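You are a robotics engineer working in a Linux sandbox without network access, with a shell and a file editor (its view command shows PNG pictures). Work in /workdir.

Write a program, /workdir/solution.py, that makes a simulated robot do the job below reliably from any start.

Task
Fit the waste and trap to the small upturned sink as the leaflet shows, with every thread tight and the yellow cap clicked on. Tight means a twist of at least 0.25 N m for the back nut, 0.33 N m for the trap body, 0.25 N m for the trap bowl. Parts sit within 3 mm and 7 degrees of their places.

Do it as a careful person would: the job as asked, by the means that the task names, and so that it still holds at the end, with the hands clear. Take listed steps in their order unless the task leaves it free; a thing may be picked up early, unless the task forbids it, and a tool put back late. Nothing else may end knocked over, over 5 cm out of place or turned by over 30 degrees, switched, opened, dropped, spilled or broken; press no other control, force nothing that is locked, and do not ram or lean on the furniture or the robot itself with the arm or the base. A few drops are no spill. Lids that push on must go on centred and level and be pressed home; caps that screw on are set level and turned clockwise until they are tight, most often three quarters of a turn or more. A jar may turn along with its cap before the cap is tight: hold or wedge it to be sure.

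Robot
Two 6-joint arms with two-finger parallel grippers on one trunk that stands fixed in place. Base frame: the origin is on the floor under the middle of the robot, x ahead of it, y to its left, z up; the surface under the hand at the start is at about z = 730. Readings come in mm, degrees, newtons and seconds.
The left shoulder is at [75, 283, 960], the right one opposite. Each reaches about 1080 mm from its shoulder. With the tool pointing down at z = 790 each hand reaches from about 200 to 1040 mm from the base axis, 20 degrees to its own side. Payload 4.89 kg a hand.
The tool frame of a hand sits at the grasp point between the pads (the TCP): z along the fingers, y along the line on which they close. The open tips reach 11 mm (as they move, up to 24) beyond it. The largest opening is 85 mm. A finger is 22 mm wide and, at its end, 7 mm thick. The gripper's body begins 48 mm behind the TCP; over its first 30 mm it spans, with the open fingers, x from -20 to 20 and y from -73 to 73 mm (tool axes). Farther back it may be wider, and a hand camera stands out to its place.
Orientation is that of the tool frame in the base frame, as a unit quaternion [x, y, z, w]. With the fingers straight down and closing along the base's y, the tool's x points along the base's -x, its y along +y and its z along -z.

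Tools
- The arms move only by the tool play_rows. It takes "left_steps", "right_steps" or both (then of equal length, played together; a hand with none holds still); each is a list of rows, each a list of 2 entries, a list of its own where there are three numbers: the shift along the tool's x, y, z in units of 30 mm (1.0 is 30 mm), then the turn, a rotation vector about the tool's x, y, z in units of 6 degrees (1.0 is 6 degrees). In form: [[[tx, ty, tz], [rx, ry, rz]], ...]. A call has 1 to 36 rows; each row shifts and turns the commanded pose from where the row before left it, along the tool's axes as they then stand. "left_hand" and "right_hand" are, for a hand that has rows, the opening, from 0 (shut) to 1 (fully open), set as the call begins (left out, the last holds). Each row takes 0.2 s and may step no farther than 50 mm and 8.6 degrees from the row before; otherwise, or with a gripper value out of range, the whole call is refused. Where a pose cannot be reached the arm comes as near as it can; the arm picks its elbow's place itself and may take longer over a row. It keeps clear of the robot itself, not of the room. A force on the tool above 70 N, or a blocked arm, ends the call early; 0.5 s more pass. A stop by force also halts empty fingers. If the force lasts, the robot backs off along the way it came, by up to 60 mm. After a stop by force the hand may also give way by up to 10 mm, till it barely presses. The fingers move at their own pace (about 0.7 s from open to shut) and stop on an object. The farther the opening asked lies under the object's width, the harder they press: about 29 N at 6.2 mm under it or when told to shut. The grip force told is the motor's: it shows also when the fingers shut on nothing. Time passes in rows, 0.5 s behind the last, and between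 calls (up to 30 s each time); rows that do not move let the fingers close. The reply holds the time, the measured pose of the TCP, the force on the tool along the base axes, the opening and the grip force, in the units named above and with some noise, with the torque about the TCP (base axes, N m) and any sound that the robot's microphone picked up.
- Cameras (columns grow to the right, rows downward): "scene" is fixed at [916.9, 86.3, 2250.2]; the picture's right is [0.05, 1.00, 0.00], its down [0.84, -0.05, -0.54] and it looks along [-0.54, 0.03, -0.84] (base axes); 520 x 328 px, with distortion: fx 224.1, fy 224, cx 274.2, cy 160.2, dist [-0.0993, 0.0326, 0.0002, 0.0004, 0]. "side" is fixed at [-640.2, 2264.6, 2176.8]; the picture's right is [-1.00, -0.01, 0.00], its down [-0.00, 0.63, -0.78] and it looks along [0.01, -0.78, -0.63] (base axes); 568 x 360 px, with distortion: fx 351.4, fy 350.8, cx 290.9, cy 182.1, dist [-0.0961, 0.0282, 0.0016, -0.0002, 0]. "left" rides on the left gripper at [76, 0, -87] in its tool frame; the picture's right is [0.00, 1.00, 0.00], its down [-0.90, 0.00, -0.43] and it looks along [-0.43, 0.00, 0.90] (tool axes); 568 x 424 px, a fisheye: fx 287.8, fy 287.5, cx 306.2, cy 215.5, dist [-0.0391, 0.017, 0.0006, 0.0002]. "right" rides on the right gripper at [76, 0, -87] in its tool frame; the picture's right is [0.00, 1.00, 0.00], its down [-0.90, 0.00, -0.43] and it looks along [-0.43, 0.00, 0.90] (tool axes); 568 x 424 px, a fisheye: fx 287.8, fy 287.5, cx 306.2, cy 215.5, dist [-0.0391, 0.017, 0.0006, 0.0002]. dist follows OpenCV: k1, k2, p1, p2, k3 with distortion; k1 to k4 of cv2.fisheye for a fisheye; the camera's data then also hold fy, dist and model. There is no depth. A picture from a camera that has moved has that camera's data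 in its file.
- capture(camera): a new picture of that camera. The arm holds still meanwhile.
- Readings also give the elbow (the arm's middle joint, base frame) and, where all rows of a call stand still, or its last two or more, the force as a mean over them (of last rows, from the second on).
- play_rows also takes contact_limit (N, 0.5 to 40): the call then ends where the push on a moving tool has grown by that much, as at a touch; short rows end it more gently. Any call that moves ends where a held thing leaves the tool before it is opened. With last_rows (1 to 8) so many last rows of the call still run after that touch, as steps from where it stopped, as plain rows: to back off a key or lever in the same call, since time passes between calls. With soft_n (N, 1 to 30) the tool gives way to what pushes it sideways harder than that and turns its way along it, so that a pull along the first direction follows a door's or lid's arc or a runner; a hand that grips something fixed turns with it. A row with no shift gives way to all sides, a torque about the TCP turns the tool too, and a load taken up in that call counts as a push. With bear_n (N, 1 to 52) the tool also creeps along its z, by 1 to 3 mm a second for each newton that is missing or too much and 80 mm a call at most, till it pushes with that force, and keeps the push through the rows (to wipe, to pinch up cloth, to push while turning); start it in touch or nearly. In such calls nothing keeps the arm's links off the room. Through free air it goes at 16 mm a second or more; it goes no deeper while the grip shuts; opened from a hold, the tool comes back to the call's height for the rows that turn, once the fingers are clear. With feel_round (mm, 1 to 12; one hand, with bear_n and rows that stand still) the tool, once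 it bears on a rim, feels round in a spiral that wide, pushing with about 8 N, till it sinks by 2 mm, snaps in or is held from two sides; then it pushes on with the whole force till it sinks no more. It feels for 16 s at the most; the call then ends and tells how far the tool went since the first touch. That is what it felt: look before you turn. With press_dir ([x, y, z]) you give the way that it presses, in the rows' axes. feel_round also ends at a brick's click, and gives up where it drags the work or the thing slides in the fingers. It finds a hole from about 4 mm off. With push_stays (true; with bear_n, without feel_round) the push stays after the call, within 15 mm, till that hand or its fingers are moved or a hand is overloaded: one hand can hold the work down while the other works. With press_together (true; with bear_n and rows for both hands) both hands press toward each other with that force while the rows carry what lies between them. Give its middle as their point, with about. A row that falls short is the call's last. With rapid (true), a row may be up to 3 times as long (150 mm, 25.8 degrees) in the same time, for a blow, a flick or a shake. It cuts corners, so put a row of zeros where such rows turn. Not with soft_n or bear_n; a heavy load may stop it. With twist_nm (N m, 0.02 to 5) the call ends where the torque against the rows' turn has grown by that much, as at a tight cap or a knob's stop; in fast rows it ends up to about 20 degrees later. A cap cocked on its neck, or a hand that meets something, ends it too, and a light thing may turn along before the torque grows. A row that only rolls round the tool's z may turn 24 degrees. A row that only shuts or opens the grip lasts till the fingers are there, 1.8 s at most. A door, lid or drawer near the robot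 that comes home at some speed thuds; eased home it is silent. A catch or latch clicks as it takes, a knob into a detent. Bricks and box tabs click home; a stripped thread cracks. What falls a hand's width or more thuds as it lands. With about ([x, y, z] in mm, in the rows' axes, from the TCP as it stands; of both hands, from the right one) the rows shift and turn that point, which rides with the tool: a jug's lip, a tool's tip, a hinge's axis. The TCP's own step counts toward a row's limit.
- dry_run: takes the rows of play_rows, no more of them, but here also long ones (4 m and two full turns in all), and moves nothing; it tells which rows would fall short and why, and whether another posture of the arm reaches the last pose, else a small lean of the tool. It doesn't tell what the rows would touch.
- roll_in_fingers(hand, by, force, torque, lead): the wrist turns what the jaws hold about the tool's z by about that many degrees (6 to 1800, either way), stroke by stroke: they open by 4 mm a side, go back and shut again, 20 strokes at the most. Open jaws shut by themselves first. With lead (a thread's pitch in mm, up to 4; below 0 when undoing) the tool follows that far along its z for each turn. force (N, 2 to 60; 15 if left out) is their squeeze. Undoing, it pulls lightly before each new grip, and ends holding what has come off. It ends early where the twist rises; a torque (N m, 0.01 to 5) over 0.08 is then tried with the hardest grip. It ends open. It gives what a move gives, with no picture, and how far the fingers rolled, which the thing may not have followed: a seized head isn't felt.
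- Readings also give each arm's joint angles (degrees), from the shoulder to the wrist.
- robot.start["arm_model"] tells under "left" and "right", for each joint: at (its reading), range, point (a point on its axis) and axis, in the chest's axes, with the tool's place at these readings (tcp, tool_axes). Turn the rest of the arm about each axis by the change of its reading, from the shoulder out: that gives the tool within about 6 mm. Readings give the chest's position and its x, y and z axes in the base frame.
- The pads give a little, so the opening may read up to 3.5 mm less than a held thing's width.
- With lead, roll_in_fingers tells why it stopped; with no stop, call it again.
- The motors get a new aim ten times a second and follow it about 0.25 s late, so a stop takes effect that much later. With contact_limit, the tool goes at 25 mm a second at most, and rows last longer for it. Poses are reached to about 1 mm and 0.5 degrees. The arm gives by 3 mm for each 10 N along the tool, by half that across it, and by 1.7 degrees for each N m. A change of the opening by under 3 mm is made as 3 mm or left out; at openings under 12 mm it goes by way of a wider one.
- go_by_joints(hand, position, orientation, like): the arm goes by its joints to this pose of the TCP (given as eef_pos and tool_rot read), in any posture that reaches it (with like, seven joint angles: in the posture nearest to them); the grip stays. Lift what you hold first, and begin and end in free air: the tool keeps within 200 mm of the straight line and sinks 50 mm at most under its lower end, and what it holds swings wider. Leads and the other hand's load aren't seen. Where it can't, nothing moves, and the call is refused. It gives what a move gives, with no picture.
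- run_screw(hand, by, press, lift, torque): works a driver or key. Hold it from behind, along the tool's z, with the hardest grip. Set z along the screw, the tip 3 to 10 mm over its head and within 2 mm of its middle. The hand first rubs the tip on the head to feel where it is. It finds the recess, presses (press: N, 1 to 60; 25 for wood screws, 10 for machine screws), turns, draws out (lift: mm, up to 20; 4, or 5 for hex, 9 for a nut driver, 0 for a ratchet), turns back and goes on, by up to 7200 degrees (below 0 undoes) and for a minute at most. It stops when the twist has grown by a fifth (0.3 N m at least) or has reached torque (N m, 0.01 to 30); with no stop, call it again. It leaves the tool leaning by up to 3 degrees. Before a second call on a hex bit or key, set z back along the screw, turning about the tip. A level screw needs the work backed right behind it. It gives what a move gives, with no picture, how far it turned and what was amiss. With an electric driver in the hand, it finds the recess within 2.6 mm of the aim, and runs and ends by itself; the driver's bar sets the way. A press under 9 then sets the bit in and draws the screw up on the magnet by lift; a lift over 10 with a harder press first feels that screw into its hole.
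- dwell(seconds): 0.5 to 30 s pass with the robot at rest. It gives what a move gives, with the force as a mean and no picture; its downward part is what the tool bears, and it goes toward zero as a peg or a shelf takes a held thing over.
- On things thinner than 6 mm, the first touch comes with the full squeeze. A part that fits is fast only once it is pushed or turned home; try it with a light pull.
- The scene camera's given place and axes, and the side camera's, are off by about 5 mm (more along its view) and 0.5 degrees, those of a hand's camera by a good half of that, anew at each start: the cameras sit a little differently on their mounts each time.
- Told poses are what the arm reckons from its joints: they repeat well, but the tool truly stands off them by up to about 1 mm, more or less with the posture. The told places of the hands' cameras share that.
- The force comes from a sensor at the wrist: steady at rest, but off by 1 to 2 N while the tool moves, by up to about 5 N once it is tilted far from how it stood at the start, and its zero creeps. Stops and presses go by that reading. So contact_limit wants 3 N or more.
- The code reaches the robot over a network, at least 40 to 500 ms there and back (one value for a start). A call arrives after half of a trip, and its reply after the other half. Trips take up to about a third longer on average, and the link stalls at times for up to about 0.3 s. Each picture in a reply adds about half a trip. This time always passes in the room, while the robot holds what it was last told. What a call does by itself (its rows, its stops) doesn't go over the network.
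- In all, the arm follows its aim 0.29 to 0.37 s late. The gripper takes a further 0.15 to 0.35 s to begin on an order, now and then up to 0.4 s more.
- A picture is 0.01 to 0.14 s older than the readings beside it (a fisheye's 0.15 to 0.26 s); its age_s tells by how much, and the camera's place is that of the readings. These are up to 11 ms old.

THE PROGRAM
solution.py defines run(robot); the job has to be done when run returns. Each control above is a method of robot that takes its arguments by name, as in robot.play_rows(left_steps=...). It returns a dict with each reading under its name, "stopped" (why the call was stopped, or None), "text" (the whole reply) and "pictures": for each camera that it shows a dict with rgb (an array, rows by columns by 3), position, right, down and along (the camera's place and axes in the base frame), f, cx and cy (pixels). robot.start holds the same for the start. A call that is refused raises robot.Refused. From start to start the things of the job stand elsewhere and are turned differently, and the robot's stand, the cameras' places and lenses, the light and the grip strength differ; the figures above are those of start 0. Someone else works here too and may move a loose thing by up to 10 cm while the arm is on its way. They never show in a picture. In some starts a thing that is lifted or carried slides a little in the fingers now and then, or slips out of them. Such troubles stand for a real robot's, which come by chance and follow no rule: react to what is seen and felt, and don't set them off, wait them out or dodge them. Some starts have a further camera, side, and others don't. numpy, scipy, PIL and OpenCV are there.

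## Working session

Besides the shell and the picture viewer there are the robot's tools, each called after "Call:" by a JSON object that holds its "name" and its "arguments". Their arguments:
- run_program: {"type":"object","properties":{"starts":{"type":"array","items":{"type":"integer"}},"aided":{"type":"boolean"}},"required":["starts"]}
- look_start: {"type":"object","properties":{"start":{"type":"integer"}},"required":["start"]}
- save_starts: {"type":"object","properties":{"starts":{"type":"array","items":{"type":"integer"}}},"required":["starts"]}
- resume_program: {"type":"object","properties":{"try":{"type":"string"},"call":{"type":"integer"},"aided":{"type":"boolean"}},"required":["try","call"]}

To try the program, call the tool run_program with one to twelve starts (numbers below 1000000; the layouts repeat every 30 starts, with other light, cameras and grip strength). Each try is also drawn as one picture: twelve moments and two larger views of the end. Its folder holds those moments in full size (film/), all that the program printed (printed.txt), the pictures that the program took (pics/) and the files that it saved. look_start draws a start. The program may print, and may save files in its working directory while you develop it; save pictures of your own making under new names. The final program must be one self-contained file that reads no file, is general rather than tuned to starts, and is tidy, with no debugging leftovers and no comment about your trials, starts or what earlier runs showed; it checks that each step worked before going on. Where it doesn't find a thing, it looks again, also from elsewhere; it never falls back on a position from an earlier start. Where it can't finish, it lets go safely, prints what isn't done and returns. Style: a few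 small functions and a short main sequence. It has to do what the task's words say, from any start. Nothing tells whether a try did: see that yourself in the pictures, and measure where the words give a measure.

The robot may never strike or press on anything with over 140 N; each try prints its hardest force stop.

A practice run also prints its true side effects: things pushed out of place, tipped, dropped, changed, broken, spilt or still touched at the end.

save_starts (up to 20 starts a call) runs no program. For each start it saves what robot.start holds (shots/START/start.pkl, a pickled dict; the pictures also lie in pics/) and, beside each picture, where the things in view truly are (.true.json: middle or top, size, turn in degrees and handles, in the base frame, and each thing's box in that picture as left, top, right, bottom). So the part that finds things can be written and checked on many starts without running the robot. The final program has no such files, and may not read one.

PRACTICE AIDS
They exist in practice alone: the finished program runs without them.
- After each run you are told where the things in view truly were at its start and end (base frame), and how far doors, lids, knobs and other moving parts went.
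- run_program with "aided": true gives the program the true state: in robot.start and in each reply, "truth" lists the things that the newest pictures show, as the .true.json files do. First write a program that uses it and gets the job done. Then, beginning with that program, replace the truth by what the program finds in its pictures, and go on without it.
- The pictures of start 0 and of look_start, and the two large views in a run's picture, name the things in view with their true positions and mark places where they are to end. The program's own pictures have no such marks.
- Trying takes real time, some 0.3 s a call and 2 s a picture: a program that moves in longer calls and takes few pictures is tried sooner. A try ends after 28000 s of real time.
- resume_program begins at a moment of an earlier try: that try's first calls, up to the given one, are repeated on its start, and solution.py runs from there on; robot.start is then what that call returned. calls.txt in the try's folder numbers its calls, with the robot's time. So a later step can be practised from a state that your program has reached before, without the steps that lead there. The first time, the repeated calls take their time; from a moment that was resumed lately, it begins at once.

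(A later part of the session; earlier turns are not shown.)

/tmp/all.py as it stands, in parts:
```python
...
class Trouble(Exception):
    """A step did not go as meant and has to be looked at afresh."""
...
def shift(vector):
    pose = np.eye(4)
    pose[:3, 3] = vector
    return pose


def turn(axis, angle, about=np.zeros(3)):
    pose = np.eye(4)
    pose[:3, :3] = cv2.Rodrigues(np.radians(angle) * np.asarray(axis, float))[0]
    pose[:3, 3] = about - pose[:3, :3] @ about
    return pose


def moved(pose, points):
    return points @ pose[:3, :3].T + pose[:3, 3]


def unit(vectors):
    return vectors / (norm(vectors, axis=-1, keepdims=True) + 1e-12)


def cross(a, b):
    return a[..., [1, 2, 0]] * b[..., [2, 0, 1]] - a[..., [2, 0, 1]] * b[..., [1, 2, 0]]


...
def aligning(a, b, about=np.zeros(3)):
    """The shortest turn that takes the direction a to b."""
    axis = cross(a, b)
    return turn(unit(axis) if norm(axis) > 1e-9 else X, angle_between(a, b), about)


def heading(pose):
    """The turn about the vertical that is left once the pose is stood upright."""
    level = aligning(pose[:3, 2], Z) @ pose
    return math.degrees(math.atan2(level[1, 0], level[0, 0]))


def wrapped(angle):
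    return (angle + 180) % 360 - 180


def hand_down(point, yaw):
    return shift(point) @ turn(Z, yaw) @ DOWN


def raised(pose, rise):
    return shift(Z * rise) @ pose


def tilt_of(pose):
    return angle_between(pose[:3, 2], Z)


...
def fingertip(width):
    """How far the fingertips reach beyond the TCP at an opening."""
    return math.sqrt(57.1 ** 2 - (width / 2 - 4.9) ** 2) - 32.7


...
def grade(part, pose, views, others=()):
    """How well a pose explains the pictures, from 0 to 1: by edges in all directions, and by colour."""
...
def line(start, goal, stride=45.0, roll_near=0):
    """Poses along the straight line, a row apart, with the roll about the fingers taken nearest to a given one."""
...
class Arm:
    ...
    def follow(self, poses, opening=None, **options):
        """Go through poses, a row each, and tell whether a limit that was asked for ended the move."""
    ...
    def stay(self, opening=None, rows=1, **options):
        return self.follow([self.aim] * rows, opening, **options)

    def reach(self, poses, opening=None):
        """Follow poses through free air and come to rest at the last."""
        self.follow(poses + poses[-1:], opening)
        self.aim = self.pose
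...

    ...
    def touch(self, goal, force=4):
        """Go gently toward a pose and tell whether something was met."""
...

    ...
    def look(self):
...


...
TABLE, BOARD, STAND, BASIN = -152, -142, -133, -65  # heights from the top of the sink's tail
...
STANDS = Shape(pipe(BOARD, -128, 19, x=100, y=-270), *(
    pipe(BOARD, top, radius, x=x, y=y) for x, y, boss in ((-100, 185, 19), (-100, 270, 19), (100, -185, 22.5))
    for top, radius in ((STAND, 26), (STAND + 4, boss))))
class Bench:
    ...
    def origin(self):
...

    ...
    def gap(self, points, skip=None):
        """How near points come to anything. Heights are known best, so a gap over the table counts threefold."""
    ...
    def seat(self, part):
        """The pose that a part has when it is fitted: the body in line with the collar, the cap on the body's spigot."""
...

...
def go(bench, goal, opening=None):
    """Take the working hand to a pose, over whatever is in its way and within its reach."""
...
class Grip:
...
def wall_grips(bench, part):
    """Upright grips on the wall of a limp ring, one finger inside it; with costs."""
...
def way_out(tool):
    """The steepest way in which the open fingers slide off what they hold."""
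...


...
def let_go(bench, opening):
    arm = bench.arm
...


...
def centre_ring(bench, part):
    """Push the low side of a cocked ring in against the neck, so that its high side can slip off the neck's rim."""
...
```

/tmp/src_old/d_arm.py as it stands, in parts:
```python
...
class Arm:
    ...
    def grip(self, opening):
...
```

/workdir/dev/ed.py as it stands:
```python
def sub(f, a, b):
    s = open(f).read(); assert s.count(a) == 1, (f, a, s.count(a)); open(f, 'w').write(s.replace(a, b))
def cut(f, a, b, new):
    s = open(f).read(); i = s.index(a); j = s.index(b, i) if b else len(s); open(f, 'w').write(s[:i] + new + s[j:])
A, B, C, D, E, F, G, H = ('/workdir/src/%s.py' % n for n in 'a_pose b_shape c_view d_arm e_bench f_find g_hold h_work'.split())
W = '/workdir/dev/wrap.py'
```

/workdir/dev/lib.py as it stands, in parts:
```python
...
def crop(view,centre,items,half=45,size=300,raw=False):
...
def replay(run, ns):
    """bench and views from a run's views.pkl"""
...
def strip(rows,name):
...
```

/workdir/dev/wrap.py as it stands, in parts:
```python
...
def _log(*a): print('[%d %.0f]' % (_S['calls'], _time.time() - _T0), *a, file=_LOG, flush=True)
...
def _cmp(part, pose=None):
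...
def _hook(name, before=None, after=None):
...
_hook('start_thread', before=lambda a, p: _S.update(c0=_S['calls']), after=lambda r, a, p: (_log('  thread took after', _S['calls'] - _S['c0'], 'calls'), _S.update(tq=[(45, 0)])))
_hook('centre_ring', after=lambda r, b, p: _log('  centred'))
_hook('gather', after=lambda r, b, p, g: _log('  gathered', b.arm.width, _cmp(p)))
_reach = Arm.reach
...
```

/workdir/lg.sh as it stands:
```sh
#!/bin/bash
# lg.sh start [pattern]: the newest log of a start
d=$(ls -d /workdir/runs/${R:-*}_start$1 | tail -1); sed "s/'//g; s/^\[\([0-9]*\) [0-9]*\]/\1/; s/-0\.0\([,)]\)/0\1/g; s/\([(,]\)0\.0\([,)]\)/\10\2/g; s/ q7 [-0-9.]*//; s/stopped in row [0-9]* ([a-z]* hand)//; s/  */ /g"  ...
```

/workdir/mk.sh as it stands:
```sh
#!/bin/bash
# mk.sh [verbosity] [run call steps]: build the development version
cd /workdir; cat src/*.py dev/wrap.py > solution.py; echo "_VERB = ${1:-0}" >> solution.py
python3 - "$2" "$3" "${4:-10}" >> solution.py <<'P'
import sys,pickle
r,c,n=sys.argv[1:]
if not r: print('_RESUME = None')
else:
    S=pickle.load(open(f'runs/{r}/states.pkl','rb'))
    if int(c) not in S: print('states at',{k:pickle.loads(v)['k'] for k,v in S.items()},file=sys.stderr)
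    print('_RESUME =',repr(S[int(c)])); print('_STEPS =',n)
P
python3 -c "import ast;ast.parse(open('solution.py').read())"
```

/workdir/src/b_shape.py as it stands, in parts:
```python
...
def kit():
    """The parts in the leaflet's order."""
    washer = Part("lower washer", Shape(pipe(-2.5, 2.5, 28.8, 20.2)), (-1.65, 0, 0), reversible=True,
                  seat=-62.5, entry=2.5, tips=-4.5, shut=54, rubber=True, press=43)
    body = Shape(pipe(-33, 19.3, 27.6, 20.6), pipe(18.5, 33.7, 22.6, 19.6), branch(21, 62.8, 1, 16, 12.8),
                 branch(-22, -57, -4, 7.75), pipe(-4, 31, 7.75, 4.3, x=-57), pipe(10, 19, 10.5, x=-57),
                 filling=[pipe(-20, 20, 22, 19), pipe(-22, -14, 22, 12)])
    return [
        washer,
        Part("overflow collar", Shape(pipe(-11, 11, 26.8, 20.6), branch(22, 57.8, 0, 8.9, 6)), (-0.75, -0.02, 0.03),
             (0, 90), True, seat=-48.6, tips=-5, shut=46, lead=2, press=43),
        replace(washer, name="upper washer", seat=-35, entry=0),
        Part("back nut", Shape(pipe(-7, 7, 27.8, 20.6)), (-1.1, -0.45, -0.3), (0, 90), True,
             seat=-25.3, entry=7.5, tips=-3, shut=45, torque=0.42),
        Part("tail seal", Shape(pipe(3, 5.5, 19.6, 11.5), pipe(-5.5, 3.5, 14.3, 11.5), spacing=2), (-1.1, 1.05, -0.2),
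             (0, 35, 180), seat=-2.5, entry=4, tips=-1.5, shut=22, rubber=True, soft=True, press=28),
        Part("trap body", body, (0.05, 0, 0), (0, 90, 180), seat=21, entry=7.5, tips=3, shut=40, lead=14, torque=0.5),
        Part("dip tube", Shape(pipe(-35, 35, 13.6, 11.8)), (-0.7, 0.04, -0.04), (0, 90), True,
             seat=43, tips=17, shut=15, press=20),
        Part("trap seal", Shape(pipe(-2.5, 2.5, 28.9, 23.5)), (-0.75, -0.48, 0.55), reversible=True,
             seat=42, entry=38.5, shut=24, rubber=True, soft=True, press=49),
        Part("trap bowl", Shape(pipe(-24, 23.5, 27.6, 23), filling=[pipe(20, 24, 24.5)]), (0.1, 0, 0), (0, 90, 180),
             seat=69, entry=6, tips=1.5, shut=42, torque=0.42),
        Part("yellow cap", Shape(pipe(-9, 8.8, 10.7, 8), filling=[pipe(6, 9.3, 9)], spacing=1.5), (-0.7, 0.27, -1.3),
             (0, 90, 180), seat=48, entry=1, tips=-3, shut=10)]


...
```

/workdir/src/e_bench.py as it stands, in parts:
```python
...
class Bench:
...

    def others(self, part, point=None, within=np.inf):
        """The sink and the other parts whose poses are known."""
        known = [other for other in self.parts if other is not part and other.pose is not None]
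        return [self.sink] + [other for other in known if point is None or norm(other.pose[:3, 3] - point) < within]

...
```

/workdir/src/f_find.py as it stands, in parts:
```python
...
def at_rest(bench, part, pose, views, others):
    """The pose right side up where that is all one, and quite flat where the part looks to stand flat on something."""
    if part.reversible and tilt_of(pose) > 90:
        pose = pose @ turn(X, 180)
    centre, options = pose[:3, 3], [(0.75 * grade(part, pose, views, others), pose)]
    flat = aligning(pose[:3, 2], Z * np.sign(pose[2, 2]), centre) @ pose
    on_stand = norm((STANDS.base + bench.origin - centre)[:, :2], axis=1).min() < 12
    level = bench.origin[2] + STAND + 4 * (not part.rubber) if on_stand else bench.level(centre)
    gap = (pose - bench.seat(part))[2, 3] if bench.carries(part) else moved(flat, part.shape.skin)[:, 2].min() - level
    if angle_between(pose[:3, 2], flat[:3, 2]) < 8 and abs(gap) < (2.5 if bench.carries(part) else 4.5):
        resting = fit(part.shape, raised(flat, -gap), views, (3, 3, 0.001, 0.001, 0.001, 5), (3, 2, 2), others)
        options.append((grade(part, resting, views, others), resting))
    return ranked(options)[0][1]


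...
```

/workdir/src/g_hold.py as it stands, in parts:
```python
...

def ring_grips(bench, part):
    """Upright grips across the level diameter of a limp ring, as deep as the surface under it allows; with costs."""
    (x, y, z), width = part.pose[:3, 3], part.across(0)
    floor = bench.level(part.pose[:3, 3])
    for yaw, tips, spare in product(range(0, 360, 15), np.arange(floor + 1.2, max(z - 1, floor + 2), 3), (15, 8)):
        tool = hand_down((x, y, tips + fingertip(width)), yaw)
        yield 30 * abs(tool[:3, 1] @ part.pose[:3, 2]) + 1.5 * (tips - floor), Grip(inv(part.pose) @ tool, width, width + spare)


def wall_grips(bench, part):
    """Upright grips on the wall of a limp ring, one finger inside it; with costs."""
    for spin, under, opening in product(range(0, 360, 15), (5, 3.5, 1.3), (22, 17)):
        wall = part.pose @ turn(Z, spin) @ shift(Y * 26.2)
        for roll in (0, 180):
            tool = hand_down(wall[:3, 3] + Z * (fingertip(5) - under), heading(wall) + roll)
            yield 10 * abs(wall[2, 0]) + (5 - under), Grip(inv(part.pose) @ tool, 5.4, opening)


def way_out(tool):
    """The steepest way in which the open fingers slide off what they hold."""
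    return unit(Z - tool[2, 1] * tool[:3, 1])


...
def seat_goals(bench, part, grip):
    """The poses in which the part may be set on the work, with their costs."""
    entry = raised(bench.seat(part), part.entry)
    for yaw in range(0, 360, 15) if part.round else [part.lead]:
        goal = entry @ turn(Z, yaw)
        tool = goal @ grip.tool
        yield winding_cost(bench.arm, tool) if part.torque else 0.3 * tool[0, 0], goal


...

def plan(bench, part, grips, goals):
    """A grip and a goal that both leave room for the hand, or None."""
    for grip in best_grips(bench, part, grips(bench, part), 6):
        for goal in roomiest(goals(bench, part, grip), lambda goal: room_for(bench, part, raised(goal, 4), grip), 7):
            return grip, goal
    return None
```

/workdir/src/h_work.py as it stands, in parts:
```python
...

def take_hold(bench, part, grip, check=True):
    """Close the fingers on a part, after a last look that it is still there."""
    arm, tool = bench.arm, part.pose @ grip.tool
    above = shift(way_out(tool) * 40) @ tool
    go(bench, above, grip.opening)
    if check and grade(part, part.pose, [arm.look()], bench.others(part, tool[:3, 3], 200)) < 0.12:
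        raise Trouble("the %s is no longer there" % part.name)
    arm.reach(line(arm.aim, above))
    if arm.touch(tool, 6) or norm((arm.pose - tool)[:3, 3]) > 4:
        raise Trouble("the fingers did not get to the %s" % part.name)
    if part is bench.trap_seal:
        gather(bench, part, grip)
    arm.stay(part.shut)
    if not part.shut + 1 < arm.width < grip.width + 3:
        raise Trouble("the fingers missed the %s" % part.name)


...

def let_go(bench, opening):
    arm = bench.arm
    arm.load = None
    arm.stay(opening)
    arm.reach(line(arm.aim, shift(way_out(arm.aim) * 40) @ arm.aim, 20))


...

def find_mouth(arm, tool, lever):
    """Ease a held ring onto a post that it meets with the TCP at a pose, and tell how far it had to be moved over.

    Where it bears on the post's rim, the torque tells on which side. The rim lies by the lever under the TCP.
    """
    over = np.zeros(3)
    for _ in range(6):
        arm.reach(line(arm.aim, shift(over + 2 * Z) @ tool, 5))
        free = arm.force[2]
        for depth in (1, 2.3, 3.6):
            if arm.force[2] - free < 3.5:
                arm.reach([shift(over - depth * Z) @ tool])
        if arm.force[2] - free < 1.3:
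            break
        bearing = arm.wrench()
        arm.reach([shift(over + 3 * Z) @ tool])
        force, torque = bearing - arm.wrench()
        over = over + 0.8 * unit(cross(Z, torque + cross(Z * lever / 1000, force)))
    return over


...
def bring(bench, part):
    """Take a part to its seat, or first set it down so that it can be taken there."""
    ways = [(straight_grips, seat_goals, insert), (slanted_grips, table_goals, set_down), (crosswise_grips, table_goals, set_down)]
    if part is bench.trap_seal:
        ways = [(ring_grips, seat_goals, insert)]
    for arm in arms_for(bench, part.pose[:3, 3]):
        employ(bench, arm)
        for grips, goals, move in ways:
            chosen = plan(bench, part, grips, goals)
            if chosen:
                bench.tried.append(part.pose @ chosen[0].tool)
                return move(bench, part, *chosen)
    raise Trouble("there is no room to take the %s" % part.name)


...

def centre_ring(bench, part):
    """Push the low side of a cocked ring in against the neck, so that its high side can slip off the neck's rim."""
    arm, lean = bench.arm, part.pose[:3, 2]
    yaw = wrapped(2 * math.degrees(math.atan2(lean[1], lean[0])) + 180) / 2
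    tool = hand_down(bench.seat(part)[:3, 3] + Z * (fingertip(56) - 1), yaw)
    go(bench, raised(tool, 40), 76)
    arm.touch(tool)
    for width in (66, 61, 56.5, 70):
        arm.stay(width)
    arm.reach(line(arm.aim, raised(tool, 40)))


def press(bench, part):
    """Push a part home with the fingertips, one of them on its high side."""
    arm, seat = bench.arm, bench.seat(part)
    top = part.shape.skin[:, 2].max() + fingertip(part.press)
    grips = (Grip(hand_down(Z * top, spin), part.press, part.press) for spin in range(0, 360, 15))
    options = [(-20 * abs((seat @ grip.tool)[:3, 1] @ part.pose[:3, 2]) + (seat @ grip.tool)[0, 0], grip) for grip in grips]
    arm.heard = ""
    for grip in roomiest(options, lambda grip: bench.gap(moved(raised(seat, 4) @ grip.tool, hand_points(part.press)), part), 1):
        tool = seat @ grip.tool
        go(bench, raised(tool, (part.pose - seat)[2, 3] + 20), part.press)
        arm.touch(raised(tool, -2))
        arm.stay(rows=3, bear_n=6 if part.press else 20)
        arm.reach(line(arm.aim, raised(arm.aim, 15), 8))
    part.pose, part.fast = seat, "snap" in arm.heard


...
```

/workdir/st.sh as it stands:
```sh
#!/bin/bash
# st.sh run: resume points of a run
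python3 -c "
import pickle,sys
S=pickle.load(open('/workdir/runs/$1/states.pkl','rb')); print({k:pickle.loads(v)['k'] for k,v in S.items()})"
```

View /workdir/last.png

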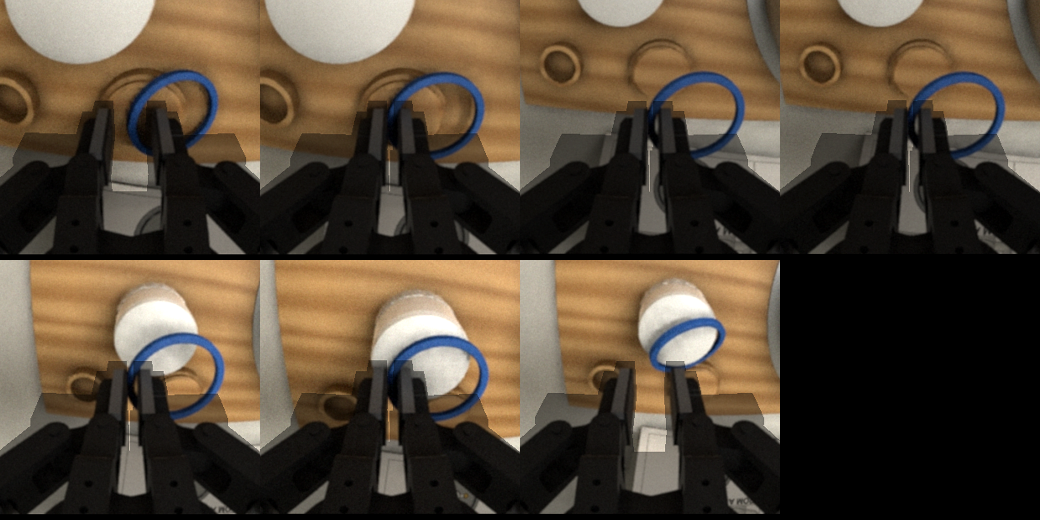

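```bash
cd /workdir; ./lg.sh 14 | grep -v ' F (.*T (' | cut -c1-140 | grep -E '^4(1[6-9]|2[0-3]|3[2-7])'; cd dev; OMP_NUM_THREADS=1 python3 - <<'E'
from lib import *
b,views,_=replay('050_start14',[4,5,9,10]); strip([[crop(v,moved(v.hand,Z*15),[],50,260) for v in views]],'/workdir/last.png')
E
```

```text
416 examine trap seal v3 0.52 (93.9,-167.9,-128.3) t17 err(-0.8,-0.1,1.0) tt19 
416 grip (99.7,-192.2,-99.7) 13.749120723923994 22 4.91541813617026
418 {contact_limit: 6} 8 (99.8,-192.6,-100.1) F (-0.1,0.2,0.3) Tz -0.02 w 22.0 
420 {} 1 (99.5,-192.7,-99.5) F (-0.8,0,1.7) Tz 0.0 w 6.4 
421 (93.9,-167.9,-128.3) t17 err(-1.8,0.9,1.0) tt19
422 {} 7 (98.8,-192.6,-75.1) F (0.1,0.5,-0.7) Tz -0.03 w 0.0 : the held 
422 SHORT right from q (3,35,0,101,136,90,-11) at q (3,33,0,101,134,90,-11) (668,-258,806) goal (669,-257,842) rot (-0,0,0) qgoal [ 2.663712
423 {} 1 (98.7,-192.7,-75.0) F (0.3,0,-0.8) Tz -0.03 w 12.0 
432 {contact_limit: 6} 9 (100.7,-191.6,-101.6) F (0.6,0.3,0.7) Tz -0.01 w 21.6 
434 {} 1 (100.7,-191.6,-101.5) F (0.5,0.3,0.7) Tz -0.01 w 6.8 
435 (98.5,-166.3,-128.8) t18 err(-0.2,-0.5,-3.5) tt8
437 lifted 6.8 (98.5,-166.9,-69.1) t18 err(-0.2,-1.2,-3.7) tt8
```

View /workdir/last.png

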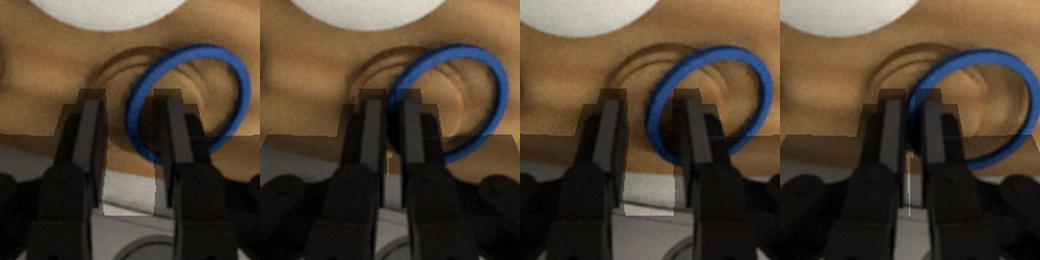

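```bash
cd /workdir/dev; python3 - <<'E'
from ed import *
sub(B,"seat=42, entry=38.5, shut=24, rubber=True","seat=42, entry=46, tips=-10, rubber=True")
cut(G,"def ring_grips","def way_out",'''def wall_grips(bench, part):
    """Grips on the wall of a limp ring, with one finger inside it, which leave it round; with costs."""
    outer, inner = part.shape.outer[0], part.shape.inner[0]
    upper = turn(X, 180 * (tilt_of(part.pose) > 90))
    for spin, under, opening, roll in product(range(0, 360, 15), (7, 5.5, 4, 1.3), (22, 17), (0, 180)):
        tool = upper @ turn(Z, spin) @ hand_down((0, (outer + inner) / 2, fingertip(outer - inner) - under), roll)
        yield 1.5 * (7 - under), Grip(tool, outer - inner, opening)


''')
sub(G,'''    upper = turn(X, 180 * (tilt_of(part.pose) > 90))
''',''); sub(G,"tool = upper @ turn(Z, spin) @ hand_down((0,","tool = turn(Z, spin) @ hand_down((0,")
sub(G,"def plan(",'''def leaning_goals(bench, part, grip):
    """Poses from which a ring that is lifted off its stand comes to lean on it, with their costs."""
    for side in (-17, 17):
        goal = shift((part.pose @ grip.tool)[:3, 0] * side + 9 * Z) @ part.pose
        yield -min(bench.gap(moved(raised(goal, 20), part.shape.skin), part), 30), goal


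def plan(''')
cut(H,"def take_hold","def let_go",'''def straddle(bench, part, grip, check=True):
    """Put the open fingers round a part, after a last look that it is still there."""
    arm, tool = bench.arm, part.pose @ grip.tool
    above = shift(way_out(tool) * 40) @ tool
    go(bench, above, grip.opening)
    if check and grade(part, part.pose, [arm.look()], bench.others(part, tool[:3, 3], 200)) < 0.12:
        raise Trouble("the %s is no longer there" % part.name)
    arm.reach(line(arm.aim, above))
    if arm.touch(tool, 6) or norm((arm.pose - tool)[:3, 3]) > 4:
        raise Trouble("the fingers did not get to the %s" % part.name)


def take_hold(bench, part, grip, check=True):
    """Close the fingers on a part. At a ring that lies flat, they first go right down to the surface."""
    arm = bench.arm
    straddle(bench, part, grip, check)
    if moved(part.pose, part.shape.skin)[:, 2].max() < bench.level(part.pose[:3, 3]) + 7:
        arm.stay(grip.width + 5, rows=3, bear_n=3)
    arm.stay(part.shut)
    if not part.shut + 1 < arm.width < grip.width + 3:
        raise Trouble("the fingers missed the %s" % part.name)


''')
sub(H,"def find_mouth",'''def unseat(bench, part, grip, goal):
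    """Ease a limp ring partly off its stand, so that a finger fits inside it. A full grip would bind it to the stand."""
    straddle(bench, part, grip)
    bench.arm.stay(grip.width - 2.5)
    bench.arm.follow([raised(bench.arm.aim, (goal - part.pose)[2, 3]), goal @ grip.tool])
    part.pose = raised(goal, -7)
    let_go(bench, grip.opening)


def find_mouth''')
sub(H,"        ways = [(ring_grips, seat_goals, insert)]\n","        ways = [(straight_grips, leaning_goals, unseat) if bench.on_stand(part.pose, 4) else (wall_grips, seat_goals, insert)]\n")
sub(E,"    def others(self",'''    def on_stand(self, pose, within):
        return norm((STANDS.base + self.origin - pose[:3, 3])[:, :2], axis=1).min() < within

    def others(self''')
sub(F,'''    on_stand = norm((STANDS.base + bench.origin - centre)[:, :2], axis=1).min() < 12
    level = bench.origin[2] + STAND + 4 * (not part.rubber) if on_stand else bench.level(centre)
''','''    level = bench.origin[2] + STAND + 4 * (not part.rubber) if bench.on_stand(pose, 12) else bench.level(centre)
''')
sub(H,'''    tool = hand_down(bench.seat(part)[:3, 3] + Z * (fingertip(56) - 1), yaw)
    go(bench, raised(tool, 40), 76)
''','''    tool = hand_down(bench.seat(part)[:3, 3] + Z * (fingertip(56) - 3), yaw)
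    go(bench, raised(tool, 40), 72)
''')
sub(H,"(66, 61, 56.5, 70)","(63, 56.5, 70)")
sub(W,"_hook('gather', after=lambda r, b, p, g: _log('  gathered', b.arm.width, _cmp(p)))","_hook('unseat', after=lambda r, b, p, *a: _log('  unseated', _cmp(p)))")
E
cd ..; ./mk.sh 3 044_start14 393 1; ./st.sh 044_start26 | tr ',' '\n' | grep ': 7' | head -1;  ./st.sh 044_start13 | tr ',' '\n' | grep ': 2' | head -3
```

```text
 436: 7
 130: 2
 148: 2
 161: 2
```

Call:
{"name": "resume_program", "arguments": {"try": "runs/044_start14", "call": 393, "aided": true}}

```text
start 14: the program ran to its end; ended at 965 s after 7 calls; force stops 0; side effects: none; picture: runs/051_start14/film.png
truly, at the start (base frame, mm): rubber washer middle [470.0, 120.0, 751.0], turned -90.0 degrees; overflow collar middle [638.0, 160.0, 751.0], turned -95.0 degrees; rubber washer middle [470.0, 205.0, 751.0], turned -90.0 degrees; tail seal middle [709.0, 161.0, 745.0], turned -11.0 degrees; dip tube middle [688.0, -417.0, 765.0], turned 104.0 degrees; trap seal middle [670.0, -250.0, 751.0], turned -90.0 degrees; back nut middle [489.0, 283.0, 737.0], turned -67.0 degrees; trap body middle [470.0, -290.0, 773.0], turned -90.0 degrees; trap bowl middle [598.0, -281.0, 764.0], turned -84.0 degrees; blanking cap middle [453.0, -423.0, 739.0], turned 171.0 degrees; small upturned sink middle [570.0, -65.0, 811.0], turned -90.0 degrees; wooden parts board middle [570.0, -65.0, 742.0], turned -90.0 degrees
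truly, at the end (base frame, mm): rubber washer middle [569.0, -64.0, 820.0], turned -63.0 degrees; overflow collar middle [567.0, -79.0, 834.0], turned -97.0 degrees; rubber washer middle [569.0, -64.0, 847.0], turned -36.0 degrees; tail seal middle [569.0, -64.0, 880.0], turned -9.0 degrees; dip tube middle [569.0, -63.0, 925.0], turned 105.0 degrees; trap seal middle [670.0, -250.0, 751.0], turned -90.0 degrees; back nut middle [569.0, -64.0, 857.0], turned 142.0 degrees; trap body middle [569.0, -60.0, 903.0], turned -96.0 degrees; trap bowl middle [598.0, -281.0, 764.0], turned -84.0 degrees; blanking cap middle [453.0, -423.0, 739.0], turned 171.0 degrees; waste leaflet middle [874.0, -106.0, 863.0], turned -99.0 degrees; small upturned sink middle [569.0, -64.0, 811.0], turned -91.0 degrees; wooden parts board middle [570.0, -65.0, 742.0], turned -90.0 degrees
```

```bash
cd /workdir; ./lg.sh 14 | grep -vE ' F (.*T (|work moved' | grep -v 'work moved' | grep -v '^[0-9]* F' | cut -c1-130 | head -40
```

```text
grep: Unmatched ( or \(
```

```bash
cd /workdir; ./lg.sh 14 | tail -7 | cut -c1-150
```

```text
 File "solution.py", line 199, in across
 return 2 * radii[(abs(self.shape.skin[:, 2] - z) < 7.5) & (radii < self.shape.outer[0] + 0.1)].max()
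 ~~~~~~~~~~~~~~~~~~~~~~~~~~~~~~~~~~~~~~~~~~~~~~~~~~~~~~~~~~~~~~~~~~~~~~~~~~~~~~~~~~~~~~~^^
 return umr_maximum(a, axis, None, out, keepdims, initial, where)
ValueError: zero-size array to reduction operation maximum which has no identity
400 END robot time 964.8
```

```bash
cd /workdir; sed -i 's/entry=46, tips=-10,/entry=46, tips=-9.8,/' src/b_shape.py; ./mk.sh 3 044_start14 393 1; cat > sh.sh <<'E'
#!/bin/bash
# sh.sh start [lines]: the newest log without the noise
/workdir/lg.sh $1 | grep -v 'work moved' | grep -v '^[0-9]* F' | grep -vE '^[0-9]* \{\} [12] .*[0-9] $' | cut -c1-130 | head -${2:-40}
E
chmod +x sh.sh
```

```text
(no output)
```

Call:
{"name": "resume_program", "arguments": {"try": "runs/044_start14", "call": 393, "aided": true}}

```text
start 14: the program ran to its end; ended at 1332 s after 161 calls; force stops 0; side effects: none; picture: runs/052_start14/film.png
truly, at the start (base frame, mm): rubber washer middle [470.0, 120.0, 751.0], turned -90.0 degrees; overflow collar middle [638.0, 160.0, 751.0], turned -95.0 degrees; rubber washer middle [470.0, 205.0, 751.0], turned -90.0 degrees; tail seal middle [709.0, 161.0, 745.0], turned -11.0 degrees; dip tube middle [688.0, -417.0, 765.0], turned 104.0 degrees; trap seal middle [670.0, -250.0, 751.0], turned -90.0 degrees; back nut middle [489.0, 283.0, 737.0], turned -67.0 degrees; trap body middle [470.0, -290.0, 773.0], turned -90.0 degrees; trap bowl middle [598.0, -281.0, 764.0], turned -84.0 degrees; blanking cap middle [453.0, -423.0, 739.0], turned 171.0 degrees; small upturned sink middle [570.0, -65.0, 811.0], turned -90.0 degrees; wooden parts board middle [570.0, -65.0, 742.0], turned -90.0 degrees
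truly, at the end (base frame, mm): rubber washer middle [569.0, -64.0, 820.0], turned -63.0 degrees; overflow collar middle [567.0, -79.0, 834.0], turned -97.0 degrees; rubber washer middle [569.0, -64.0, 847.0], turned -36.0 degrees; dip tube middle [569.0, -63.0, 925.0], turned 105.0 degrees; trap seal middle [682.0, -252.0, 752.0], turned -111.0 degrees; back nut middle [569.0, -64.0, 857.0], turned 142.0 degrees; trap body middle [569.0, -60.0, 903.0], turned -96.0 degrees; trap bowl middle [598.0, -281.0, 764.0], turned -84.0 degrees; blanking cap middle [453.0, -423.0, 739.0], turned 171.0 degrees
Not fitted: trap seal, trap bowl, yellow cap (the fingers missed the trap seal).
```

```bash
cd /workdir; ./sh.sh 14
```

```text
400 examine trap seal v3 0.50 (100.0,-184.9,-130.5) t0 err(-0.7,-0.1,-0.1) tt0 
400 plan leaning_goals open 73 room 2.9 tilt 0 yaw 15 -> (116,-180,-121) tilt 0 yaw 15 room 6.7
404 {contact_limit: 6} 8 (100.1,-184.9,-120.8) F (0,0.2,0.3) Tz 0.0 w 73.2 
406 {} 2 (116.4,-180.9,-112.1) F (0.2,0.5,0.2) Tz -0.02 w 56.0 : the held 
408 unseated (116.5,-180.5,-128.5) t0 err(-0.2,-0.7,0.9) tt19
414 examine trap seal v7 0.50 (115.5,-180.0,-128.7) t17 err(-1.2,-0.2,0.6) tt19 
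414 plan seat_goals open 17 room 2.0 tilt 17 yaw -75 -> (-1,2,88) tilt 0 yaw -0 room 3.7
418 {contact_limit: 6} 9 (97.3,-183.4,-99.3) F (0.5,0.6,-0.2) Tz 0.04 w 17.2 
419 hold w 6.4 (25.3,6.8,23.1) (0.00,0.00,-1.00)
420 {} 4 (104.4,-181.7,-75.4) F (0.2,0.6,-0.7) Tz 0.02 w 0.0 : the held 
420 !! TROUBLE in pick_up : the held thing left the tool; the commanded pose is now the measured one
420 letting go (122.0,-177.5,-105.3) t18 err(8.3,18.3,24.1) tt19 w 0.0
428 examine trap seal v11 0.49 (112.7,-195.4,-128.5) t19 err(-1.0,0.4,0.8) tt19 
428 plan seat_goals open 17 room 2.5 tilt 19 yaw 44 -> (-1,2,88) tilt 0 yaw -0 room 3.7
432 {contact_limit: 6} 9 (101.4,-182.7,-98.0) F (0.2,0.1,-0.4) Tz 0.02 w 16.8 
433 !! TROUBLE in take_hold the fingers missed the trap seal
441 examine trap seal v15 0.46 (111.3,-194.3,-128.9) t19 err(-1.4,0.5,0.5) tt19 
441 plan seat_goals open 17 room 2.3 tilt 19 yaw -134 -> (-1,2,88) tilt 0 yaw -0 room 3.7
445 {contact_limit: 6} 8 (99.5,-182.0,-98.1) F (-0.1,0.2,0.2) Tz 0.02 w 17.2 
446 !! TROUBLE in take_hold the fingers missed the trap seal
454 examine trap seal v19 0.49 (110.0,-193.1,-128.8) t18 err(-0.7,0.7,0.5) tt19 
454 plan seat_goals open 17 room 1.9 tilt 18 yaw 59 -> (-1,2,88) tilt 0 yaw -0 room 3.7
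458 {contact_limit: 6} 9 (94.1,-185.9,-99.4) F (0.4,-0.4,-0.4) Tz 0.0 w 16.8 
459 {} 1 (94.0,-185.8,-99.5) F (0.2,-0.3,-0.1) Tz 0.0 w 0.0 : the held 
459 !! TROUBLE in take_hold the fingers missed the trap seal
467 examine trap seal v23 0.49 (109.8,-192.3,-128.7) t18 err(-0.9,0.5,0.6) tt19 
467 plan seat_goals open 17 room 2.1 tilt 18 yaw -120 -> (-1,2,88) tilt 0 yaw -0 room 3.7
471 {contact_limit: 6} 8 (93.7,-184.4,-97.9) F (-0.1,-0.2,-0.1) Tz 0.02 w 16.8 
472 !! TROUBLE in take_hold the fingers missed the trap seal
480 examine trap seal v27 0.49 (107.9,-190.8,-128.8) t18 err(-1.8,-0.1,1.5) tt19 
480 plan seat_goals open 17 room 1.0 tilt 18 yaw 74 -> (-1,2,88) tilt 0 yaw 0 room 3.7
484 {contact_limit: 6} 9 (89.1,-189.5,-99.0) F (0.3,0.1,0) Tz 0.03 w 16.8 
485 !! TROUBLE in take_hold the fingers missed the trap seal
493 examine trap seal v31 0.48 (104.6,-189.0,-129.3) t18 err(-1.1,-0.2,1.0) tt17 
493 plan seat_goals open 17 room 1.4 tilt 18 yaw 60 -> (-1,2,88) tilt 0 yaw -0 room 3.7
497 {contact_limit: 6} 8 (88.4,-180.7,-99.7) F (0,-0.1,0.1) Tz 0.01 w 16.4 
498 !! TROUBLE in take_hold the fingers missed the trap seal
506 examine trap seal v35 0.49 (102.6,-187.1,-128.9) t11 err(-2.1,0.6,0.4) tt11 
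506 plan leaning_goals open 73 room 2.5 tilt 11 yaw -29 -> (117,-195,-123) tilt 11 yaw -29 room 7.3
510 {contact_limit: 6} 9 (104.1,-188.6,-119.7) F (-0.1,-0.3,0) Tz -0.01 w 73.2 
```

```bash
cd /workdir/dev; python3 - <<'E'
from ed import *
sub(B,"seat=42, entry=46,","seat=42, entry=41,")
cut(G,"def wall_grips","def way_out",'''def wall_grips(bench, part):
    """Upright grips on the wall of a limp ring, with one finger inside it, which leave it round; with costs."""
    outer, inner = part.shape.outer[0], part.shape.inner[0]
    for spin, under, opening, roll in product(range(0, 360, 15), (7, 6, 5, 4, 1.3), (22, 17), (0, 180)):
        wall = part.pose @ turn(Z, spin) @ shift(Y * (outer + inner) / 2)
        tool = hand_down(wall[:3, 3] + Z * (fingertip(outer - inner) - under), heading(wall) + roll)
        yield 10 * abs(wall[2, 0]) + 1.5 * (7 - under), Grip(inv(part.pose) @ tool, outer - inner, opening)


''')
sub(G,"        goal = entry @ turn(Z, yaw)\n","        goal = entry @ turn(Z, yaw) @ aligning(grip.tool[:3, 2], -Z)\n")
sub(H,"bench.on_stand(part.pose, 4)","bench.on_stand(part.pose, 8)")
E
cd ..; ./mk.sh 3 044_start14 393 1
```

```text
(no output)
```

Call:
{"name": "resume_program", "arguments": {"try": "runs/044_start14", "call": 393, "aided": true}}

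```text
start 14: the program ran to its end; ended at 1285 s after 129 calls; force stops 0; side effects: none; picture: runs/053_start14/film.png
truly, at the start (base frame, mm): rubber washer middle [470.0, 120.0, 751.0], turned -90.0 degrees; overflow collar middle [638.0, 160.0, 751.0], turned -95.0 degrees; rubber washer middle [470.0, 205.0, 751.0], turned -90.0 degrees; tail seal middle [709.0, 161.0, 745.0], turned -11.0 degrees; dip tube middle [688.0, -417.0, 765.0], turned 104.0 degrees; trap seal middle [670.0, -250.0, 751.0], turned -90.0 degrees; back nut middle [489.0, 283.0, 737.0], turned -67.0 degrees; trap body middle [470.0, -290.0, 773.0], turned -90.0 degrees; trap bowl middle [598.0, -281.0, 764.0], turned -84.0 degrees; blanking cap middle [453.0, -423.0, 739.0], turned 171.0 degrees; small upturned sink middle [570.0, -65.0, 811.0], turned -90.0 degrees; wooden parts board middle [570.0, -65.0, 742.0], turned -90.0 degrees
truly, at the end (base frame, mm): rubber washer middle [568.0, -66.0, 820.0], turned -63.0 degrees; overflow collar middle [566.0, -81.0, 834.0], turned -97.0 degrees; rubber washer middle [568.0, -66.0, 847.0], turned -36.0 degrees; dip tube middle [568.0, -61.0, 926.0], turned 107.0 degrees; trap seal middle [567.0, -55.0, 931.0], turned -178.0 degrees; back nut middle [568.0, -66.0, 857.0], turned 142.0 degrees; trap body middle [568.0, -62.0, 903.0], turned -96.0 degrees; trap bowl middle [598.0, -281.0, 764.0], turned -84.0 degrees; blanking cap middle [453.0, -423.0, 739.0], turned 171.0 degrees
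Not fitted: trap seal, trap bowl, yellow cap (there is no room to take the trap seal).
```

```bash
cd /workdir; ./sh.sh 14 30
```

```text
400 examine trap seal v3 0.49 (100.0,-185.0,-130.5) t0 err(-0.7,-0.2,-0.1) tt0 
400 plan leaning_goals open 73 room 3.0 tilt 0 yaw 0 -> (117,-185,-121) tilt 0 yaw 0 room 6.8
404 {contact_limit: 6} 9 (99.3,-184.9,-121.8) F (0.4,0.6,0.5) Tz -0.01 w 73.2 
408 unseated (117.0,-184.9,-128.5) t0 err(-1.7,-0.1,0.9) tt19
414 examine trap seal v7 0.49 (116.9,-184.2,-129.0) t17 err(-1.8,0.6,0.4) tt19 
414 plan seat_goals open 22 room 3.5 tilt 0 yaw 88 -> (-1,2,83) tilt 0 yaw -0 room 5.4
418 {contact_limit: 6} 9 (91.2,-183.3,-101.6) F (0.1,0.4,0.2) Tz 0.0 w 21.6 
419 hold w 6.8 (32.0,0.7,19.5) (-0.28,-0.03,-0.96)
420 picked w 6.8 (117.0,-184.4,-104.4) t17 err(0.3,-0.6,-2.1) tt11
422 in hand v8 w 6.8 slid (0,0.0,0) (0,0,0) (-0.5,2.3,102.2) t16 err(0.8,-0.9,-1.5) tt11
423 {contact_limit: 4} 5 (-0.8,26.5,109.1) F (0.1,0.3,0.4) Tz -0.02 w 6.8 
423 letting go (-1.0,1.6,81.1) t17 err(0.3,-1.6,-1.6) tt12 w 6.8
431 examine trap seal v11 0.41 (-1.9,8.1,51.0) t22 err(-0.6,-1.2,-0.6) tt30 mis(5.8,9.0,22.0,0)
433 {contact_limit: 4} 9 (-0.8,2.2,58.6) F (0.2,0.4,0) Tz -0.03 w 72.4 
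437 centred
443 examine trap seal v14 0.46 (-2.6,6.3,52.3) t26 err(-0.3,-0.9,0.6) tt29 mis(6.2,10.3,26.0,0)
445 {contact_limit: 4} 9 (-2.2,0.6,58.2) F (0.1,-0.1,0.5) Tz -0.03 w 72.4 
449 centred
455 examine trap seal v17 0.43 (-2.8,9.6,50.0) t44 err(-0.5,-0.6,0.3) tt42 
455 plan seat_goals none
456 plan seat_goals none
456 !! TROUBLE in bring there is no room to take the trap seal
464 examine trap seal v20 0.46 (-2.6,9.7,49.8) t43 err(-0.3,-0.5,0.2) tt42 
464 plan seat_goals none
465 plan seat_goals none
465 !! TROUBLE in bring there is no room to take the trap seal
473 examine trap seal v23 0.43 (-2.6,9.7,50.6) t43 err(-0.3,-0.5,1.0) tt42 
473 plan seat_goals none
474 plan seat_goals none
474 !! TROUBLE in bring there is no room to take the trap seal
```

```bash
cd /workdir/dev; OMP_NUM_THREADS=1 python3 - <<'E'
from lib import *
rows=[]
for ns in ([9,10,11],[15,16,17]):
    b,views,_=replay('053_start14',ns); rows.append([crop(v,b.sink.pose[:3,3]+Z*50,[],50,300) for v in views])
strip(rows,'/workdir/last.png')
E
cd ..; ./st.sh 053_start14
```

```text
{394: 7, 408: 7, 425: 7, 437: 7, 449: 7, 458: 7, 467: 7, 476: 7, 485: 7, 494: 7, 503: 7, 512: 7}
```

View /workdir/last.png

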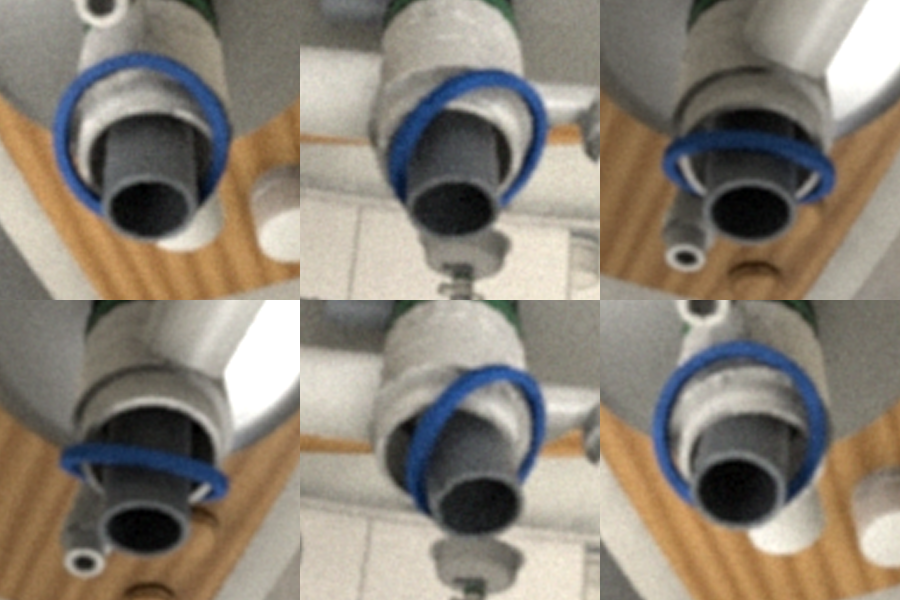

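```bash
cd /workdir/dev; python3 - <<'E'
from ed import *
cut(H,"def centre_ring","def press",'''def centre_ring(bench, part):
    """Scoop the low side of a cocked ring in against the neck, so that its high side can slip off the neck's rim."""
    arm, seat, side = bench.arm, bench.seat(part)[:3, 3], unit(part.pose[:3, 2] * (1, 1, 0))
    sag = max(seat[2] - 1 - moved(part.pose, part.shape.skin)[:, 2].min(), 0)
    hand = turn(cross(Z, side), 12) @ hand_down(np.zeros(3), wrapped(2 * math.degrees(math.atan2(side[1], side[0])) + 180) / 2)
    end = shift(seat + 28 * side - 2.5 * Z) @ hand @ shift((0, -32 * np.sign(hand[:3, 1] @ side), -fingertip(64)))
    start = shift(8 * side - 1.8 * sag * Z) @ end
    go(bench, raised(shift(8 * side) @ end, 45), 64)
    arm.touch(start)
    arm.touch(end, 5)
    arm.reach(line(arm.aim, shift(3 * side + 10 * Z) @ end, 3) + [raised(end, 45)])


''')
sub(G,'''    """The poses in which the part may be set on the work, with their costs."""
''','''    """The poses in which an upright hand may set the part on the work, with their costs.

    A ring that droops from a grip on its wall is held a little toward its low side, which then lands first and clear of the rim.
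    """
''')
sub(G,"goal = entry @ turn(Z, yaw) @ aligning(grip.tool[:3, 2], -Z)","goal = entry @ turn(Z, yaw) @ shift(grip.tool[:3, 3] * (-0.08, -0.08, 0)) @ aligning(grip.tool[:3, 2], -Z)")
sub(W,"_hook('centre_ring', after=lambda r, b, p: _log('  centred'))","_hook('centre_ring', after=lambda r, b, p: _log('  centred', 'tube', _cmp(b.parts[6])))")
E
cd ..; ./mk.sh 3 053_start14 425 1
```

```text
(no output)
```

Call:
{"name": "resume_program", "arguments": {"try": "runs/053_start14", "call": 425, "aided": true}}

```text
start 14: the program ran to its end; ended at 1189 s after 58 calls; force stops 0; side effects: none; picture: runs/054_start14/film.png
truly, at the start (base frame, mm): rubber washer middle [470.0, 120.0, 751.0], turned -90.0 degrees; overflow collar middle [638.0, 160.0, 751.0], turned -95.0 degrees; rubber washer middle [470.0, 205.0, 751.0], turned -90.0 degrees; tail seal middle [709.0, 161.0, 745.0], turned -11.0 degrees; dip tube middle [688.0, -417.0, 765.0], turned 104.0 degrees; trap seal middle [670.0, -250.0, 751.0], turned -90.0 degrees; back nut middle [489.0, 283.0, 737.0], turned -67.0 degrees; trap body middle [470.0, -290.0, 773.0], turned -90.0 degrees; trap bowl middle [598.0, -281.0, 764.0], turned -84.0 degrees; blanking cap middle [453.0, -423.0, 739.0], turned 171.0 degrees; small upturned sink middle [570.0, -65.0, 811.0], turned -90.0 degrees; wooden parts board middle [570.0, -65.0, 742.0], turned -90.0 degrees
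truly, at the end (base frame, mm): rubber washer middle [569.0, -66.0, 820.0], turned -63.0 degrees; overflow collar middle [567.0, -82.0, 834.0], turned -97.0 degrees; rubber washer middle [569.0, -66.0, 847.0], turned -36.0 degrees; dip tube middle [569.0, -65.0, 925.0], turned 105.0 degrees; trap seal middle [568.0, -66.0, 924.0], turned -178.0 degrees; back nut middle [569.0, -66.0, 857.0], turned 142.0 degrees; trap body middle [569.0, -63.0, 903.0], turned -96.0 degrees; trap bowl middle [598.0, -281.0, 764.0], turned -84.0 degrees; blanking cap middle [453.0, -423.0, 739.0], turned 171.0 degrees
```

```bash
cd /workdir; ./sh.sh 14 22; ./mk.sh 3 044_start26 436 1
```

```text
432 examine trap seal v3 0.40 (-1.7,7.3,49.9) t24 err(-0.4,-1.9,-1.8) tt30 mis(5.2,7.9,23.7,0)
434 {contact_limit: 4} 11 (2.3,9.4,58.6) F (0.6,0.2,1.5) Tz -0.03 w 64.4 : the forc 
435 {contact_limit: 5} 2 (-0.9,4.3,62.3) F (0.2,0.4,-0.7) Tz -0.03 w 64.4 : the force 
436 centred tube (-1.4,1.4,43.0) t0 err(-0.1,0.2,-0.6) tt0
442 examine trap seal v6 0.45 (-3.2,6.2,51.7) t22 err(-0.9,-1.0,0) tt26 mis(5.5,9.7,21.9,0)
444 {contact_limit: 4} 10 (-3.5,9.1,59.1) F (0.3,0.4,0.5) Tz -0.03 w 64.4 
445 {contact_limit: 5} 2 (-2.9,3.5,62.5) F (0.5,0.4,0.1) Tz -0.05 w 64.4 : the force 
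446 centred tube (-2.2,0.2,43.0) t0 err(-1.9,0,-0.6) tt0
452 examine trap seal v9 0.50 (-3.0,4.9,52.3) t25 err(-0.7,-0.3,0.6) tt24 mis(5.3,10.3,24.5,0)
454 {contact_limit: 4} 11 (-3.6,7.4,57.9) F (0.3,0.3,0.7) Tz -0.04 w 64.4 
455 {contact_limit: 5} 2 (-1.4,0.1,63.2) F (0,0.9,-0.2) Tz -0.06 w 64.4 
456 centred tube (-2.0,-1.0,43.0) t0 err(-1.7,-1.2,-0.6) tt0
462 examine trap seal v12 0.51 (-1.9,0.8,51.9) t20 err(-0.6,-0.4,0.2) tt18 mis(1.2,9.9,19.8,0)
464 {contact_limit: 4} 7 (-1.5,-1.1,79.0) F (0.2,-0.4,1.1) Tz -0.02 w 49.6 : the force 
465 {bear_n: 6} 3 (-1.5,-0.6,78.7) F (-1.4,-0.5,6.7) Tz -0.03 w 49.6 
466 pressed False (-1.4,-0.3,42.0) t0 err(-0.1,-0.5,-8.6) tt15
472 examine trap seal v15 0.50 (-1.7,-0.4,51.0) t15 err(-0.4,-0.6,0.3) tt15 mis(0.4,9.0,15.5,0)
474 {contact_limit: 4} 7 (-1.1,-0.1,77.3) F (0.4,0.4,0.2) Tz -0.02 w 49.2 : the force 
475 {bear_n: 6} 3 (-1.2,-0.3,71.9) F (1.8,-0.8,3.3) Tz 0.01 w 49.6 
476 pressed False (-1.4,-0.2,42.0) t0 err(-0.1,0.6,-0.6) tt0
482 examine trap seal v18 0.46 (-1.7,-1.2,42.0) t0 err(-0.4,-0.4,-0.6) tt0 mis(1.3,0,0.0,0)
482 == DONE trap seal
```

Call:
{"name": "resume_program", "arguments": {"try": "runs/044_start26", "call": 436, "aided": true}}

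```text
start 26: the program ran to its end; ended at 1141 s after 59 calls; force stops 0; side effects: none; picture: runs/055_start26/film.png
truly, at the start (base frame, mm): rubber washer middle [470.0, 220.0, 751.0], turned -90.0 degrees; overflow collar middle [581.0, 220.0, 751.0], turned 0.0 degrees; rubber washer middle [470.0, 305.0, 751.0], turned -90.0 degrees; tail seal middle [675.0, 265.0, 745.0], turned -90.0 degrees; dip tube middle [753.0, 14.0, 753.0], turned 96.0 degrees; trap seal middle [670.0, -150.0, 751.0], turned -90.0 degrees; back nut middle [659.0, 349.0, 747.0], turned 154.0 degrees; trap body middle [487.0, -215.0, 767.0], turned -139.0 degrees; trap bowl middle [686.0, -314.0, 759.0], turned -33.0 degrees; blanking cap middle [573.0, -148.0, 749.0], turned 164.0 degrees; small upturned sink middle [570.0, 35.0, 811.0], turned -90.0 degrees; wooden parts board middle [570.0, 35.0, 742.0], turned -90.0 degrees
truly, at the end (base frame, mm): rubber washer middle [570.0, 35.0, 847.0], turned -67.0 degrees; overflow collar middle [570.0, 19.0, 834.0], turned -93.0 degrees; rubber washer middle [570.0, 35.0, 820.0], turned -107.0 degrees; tail seal middle [570.0, 35.0, 880.0], turned -92.0 degrees; dip tube middle [571.0, 34.0, 925.0], turned 129.0 degrees; trap seal middle [570.0, 34.0, 924.0], turned -105.0 degrees; back nut middle [570.0, 35.0, 857.0], turned -85.0 degrees; trap body middle [570.0, 38.0, 903.0], turned -93.0 degrees; trap bowl middle [686.0, -315.0, 759.0], turned -33.0 degrees; blanking cap middle [573.0, -148.0, 749.0], turned 164.0 degrees
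```

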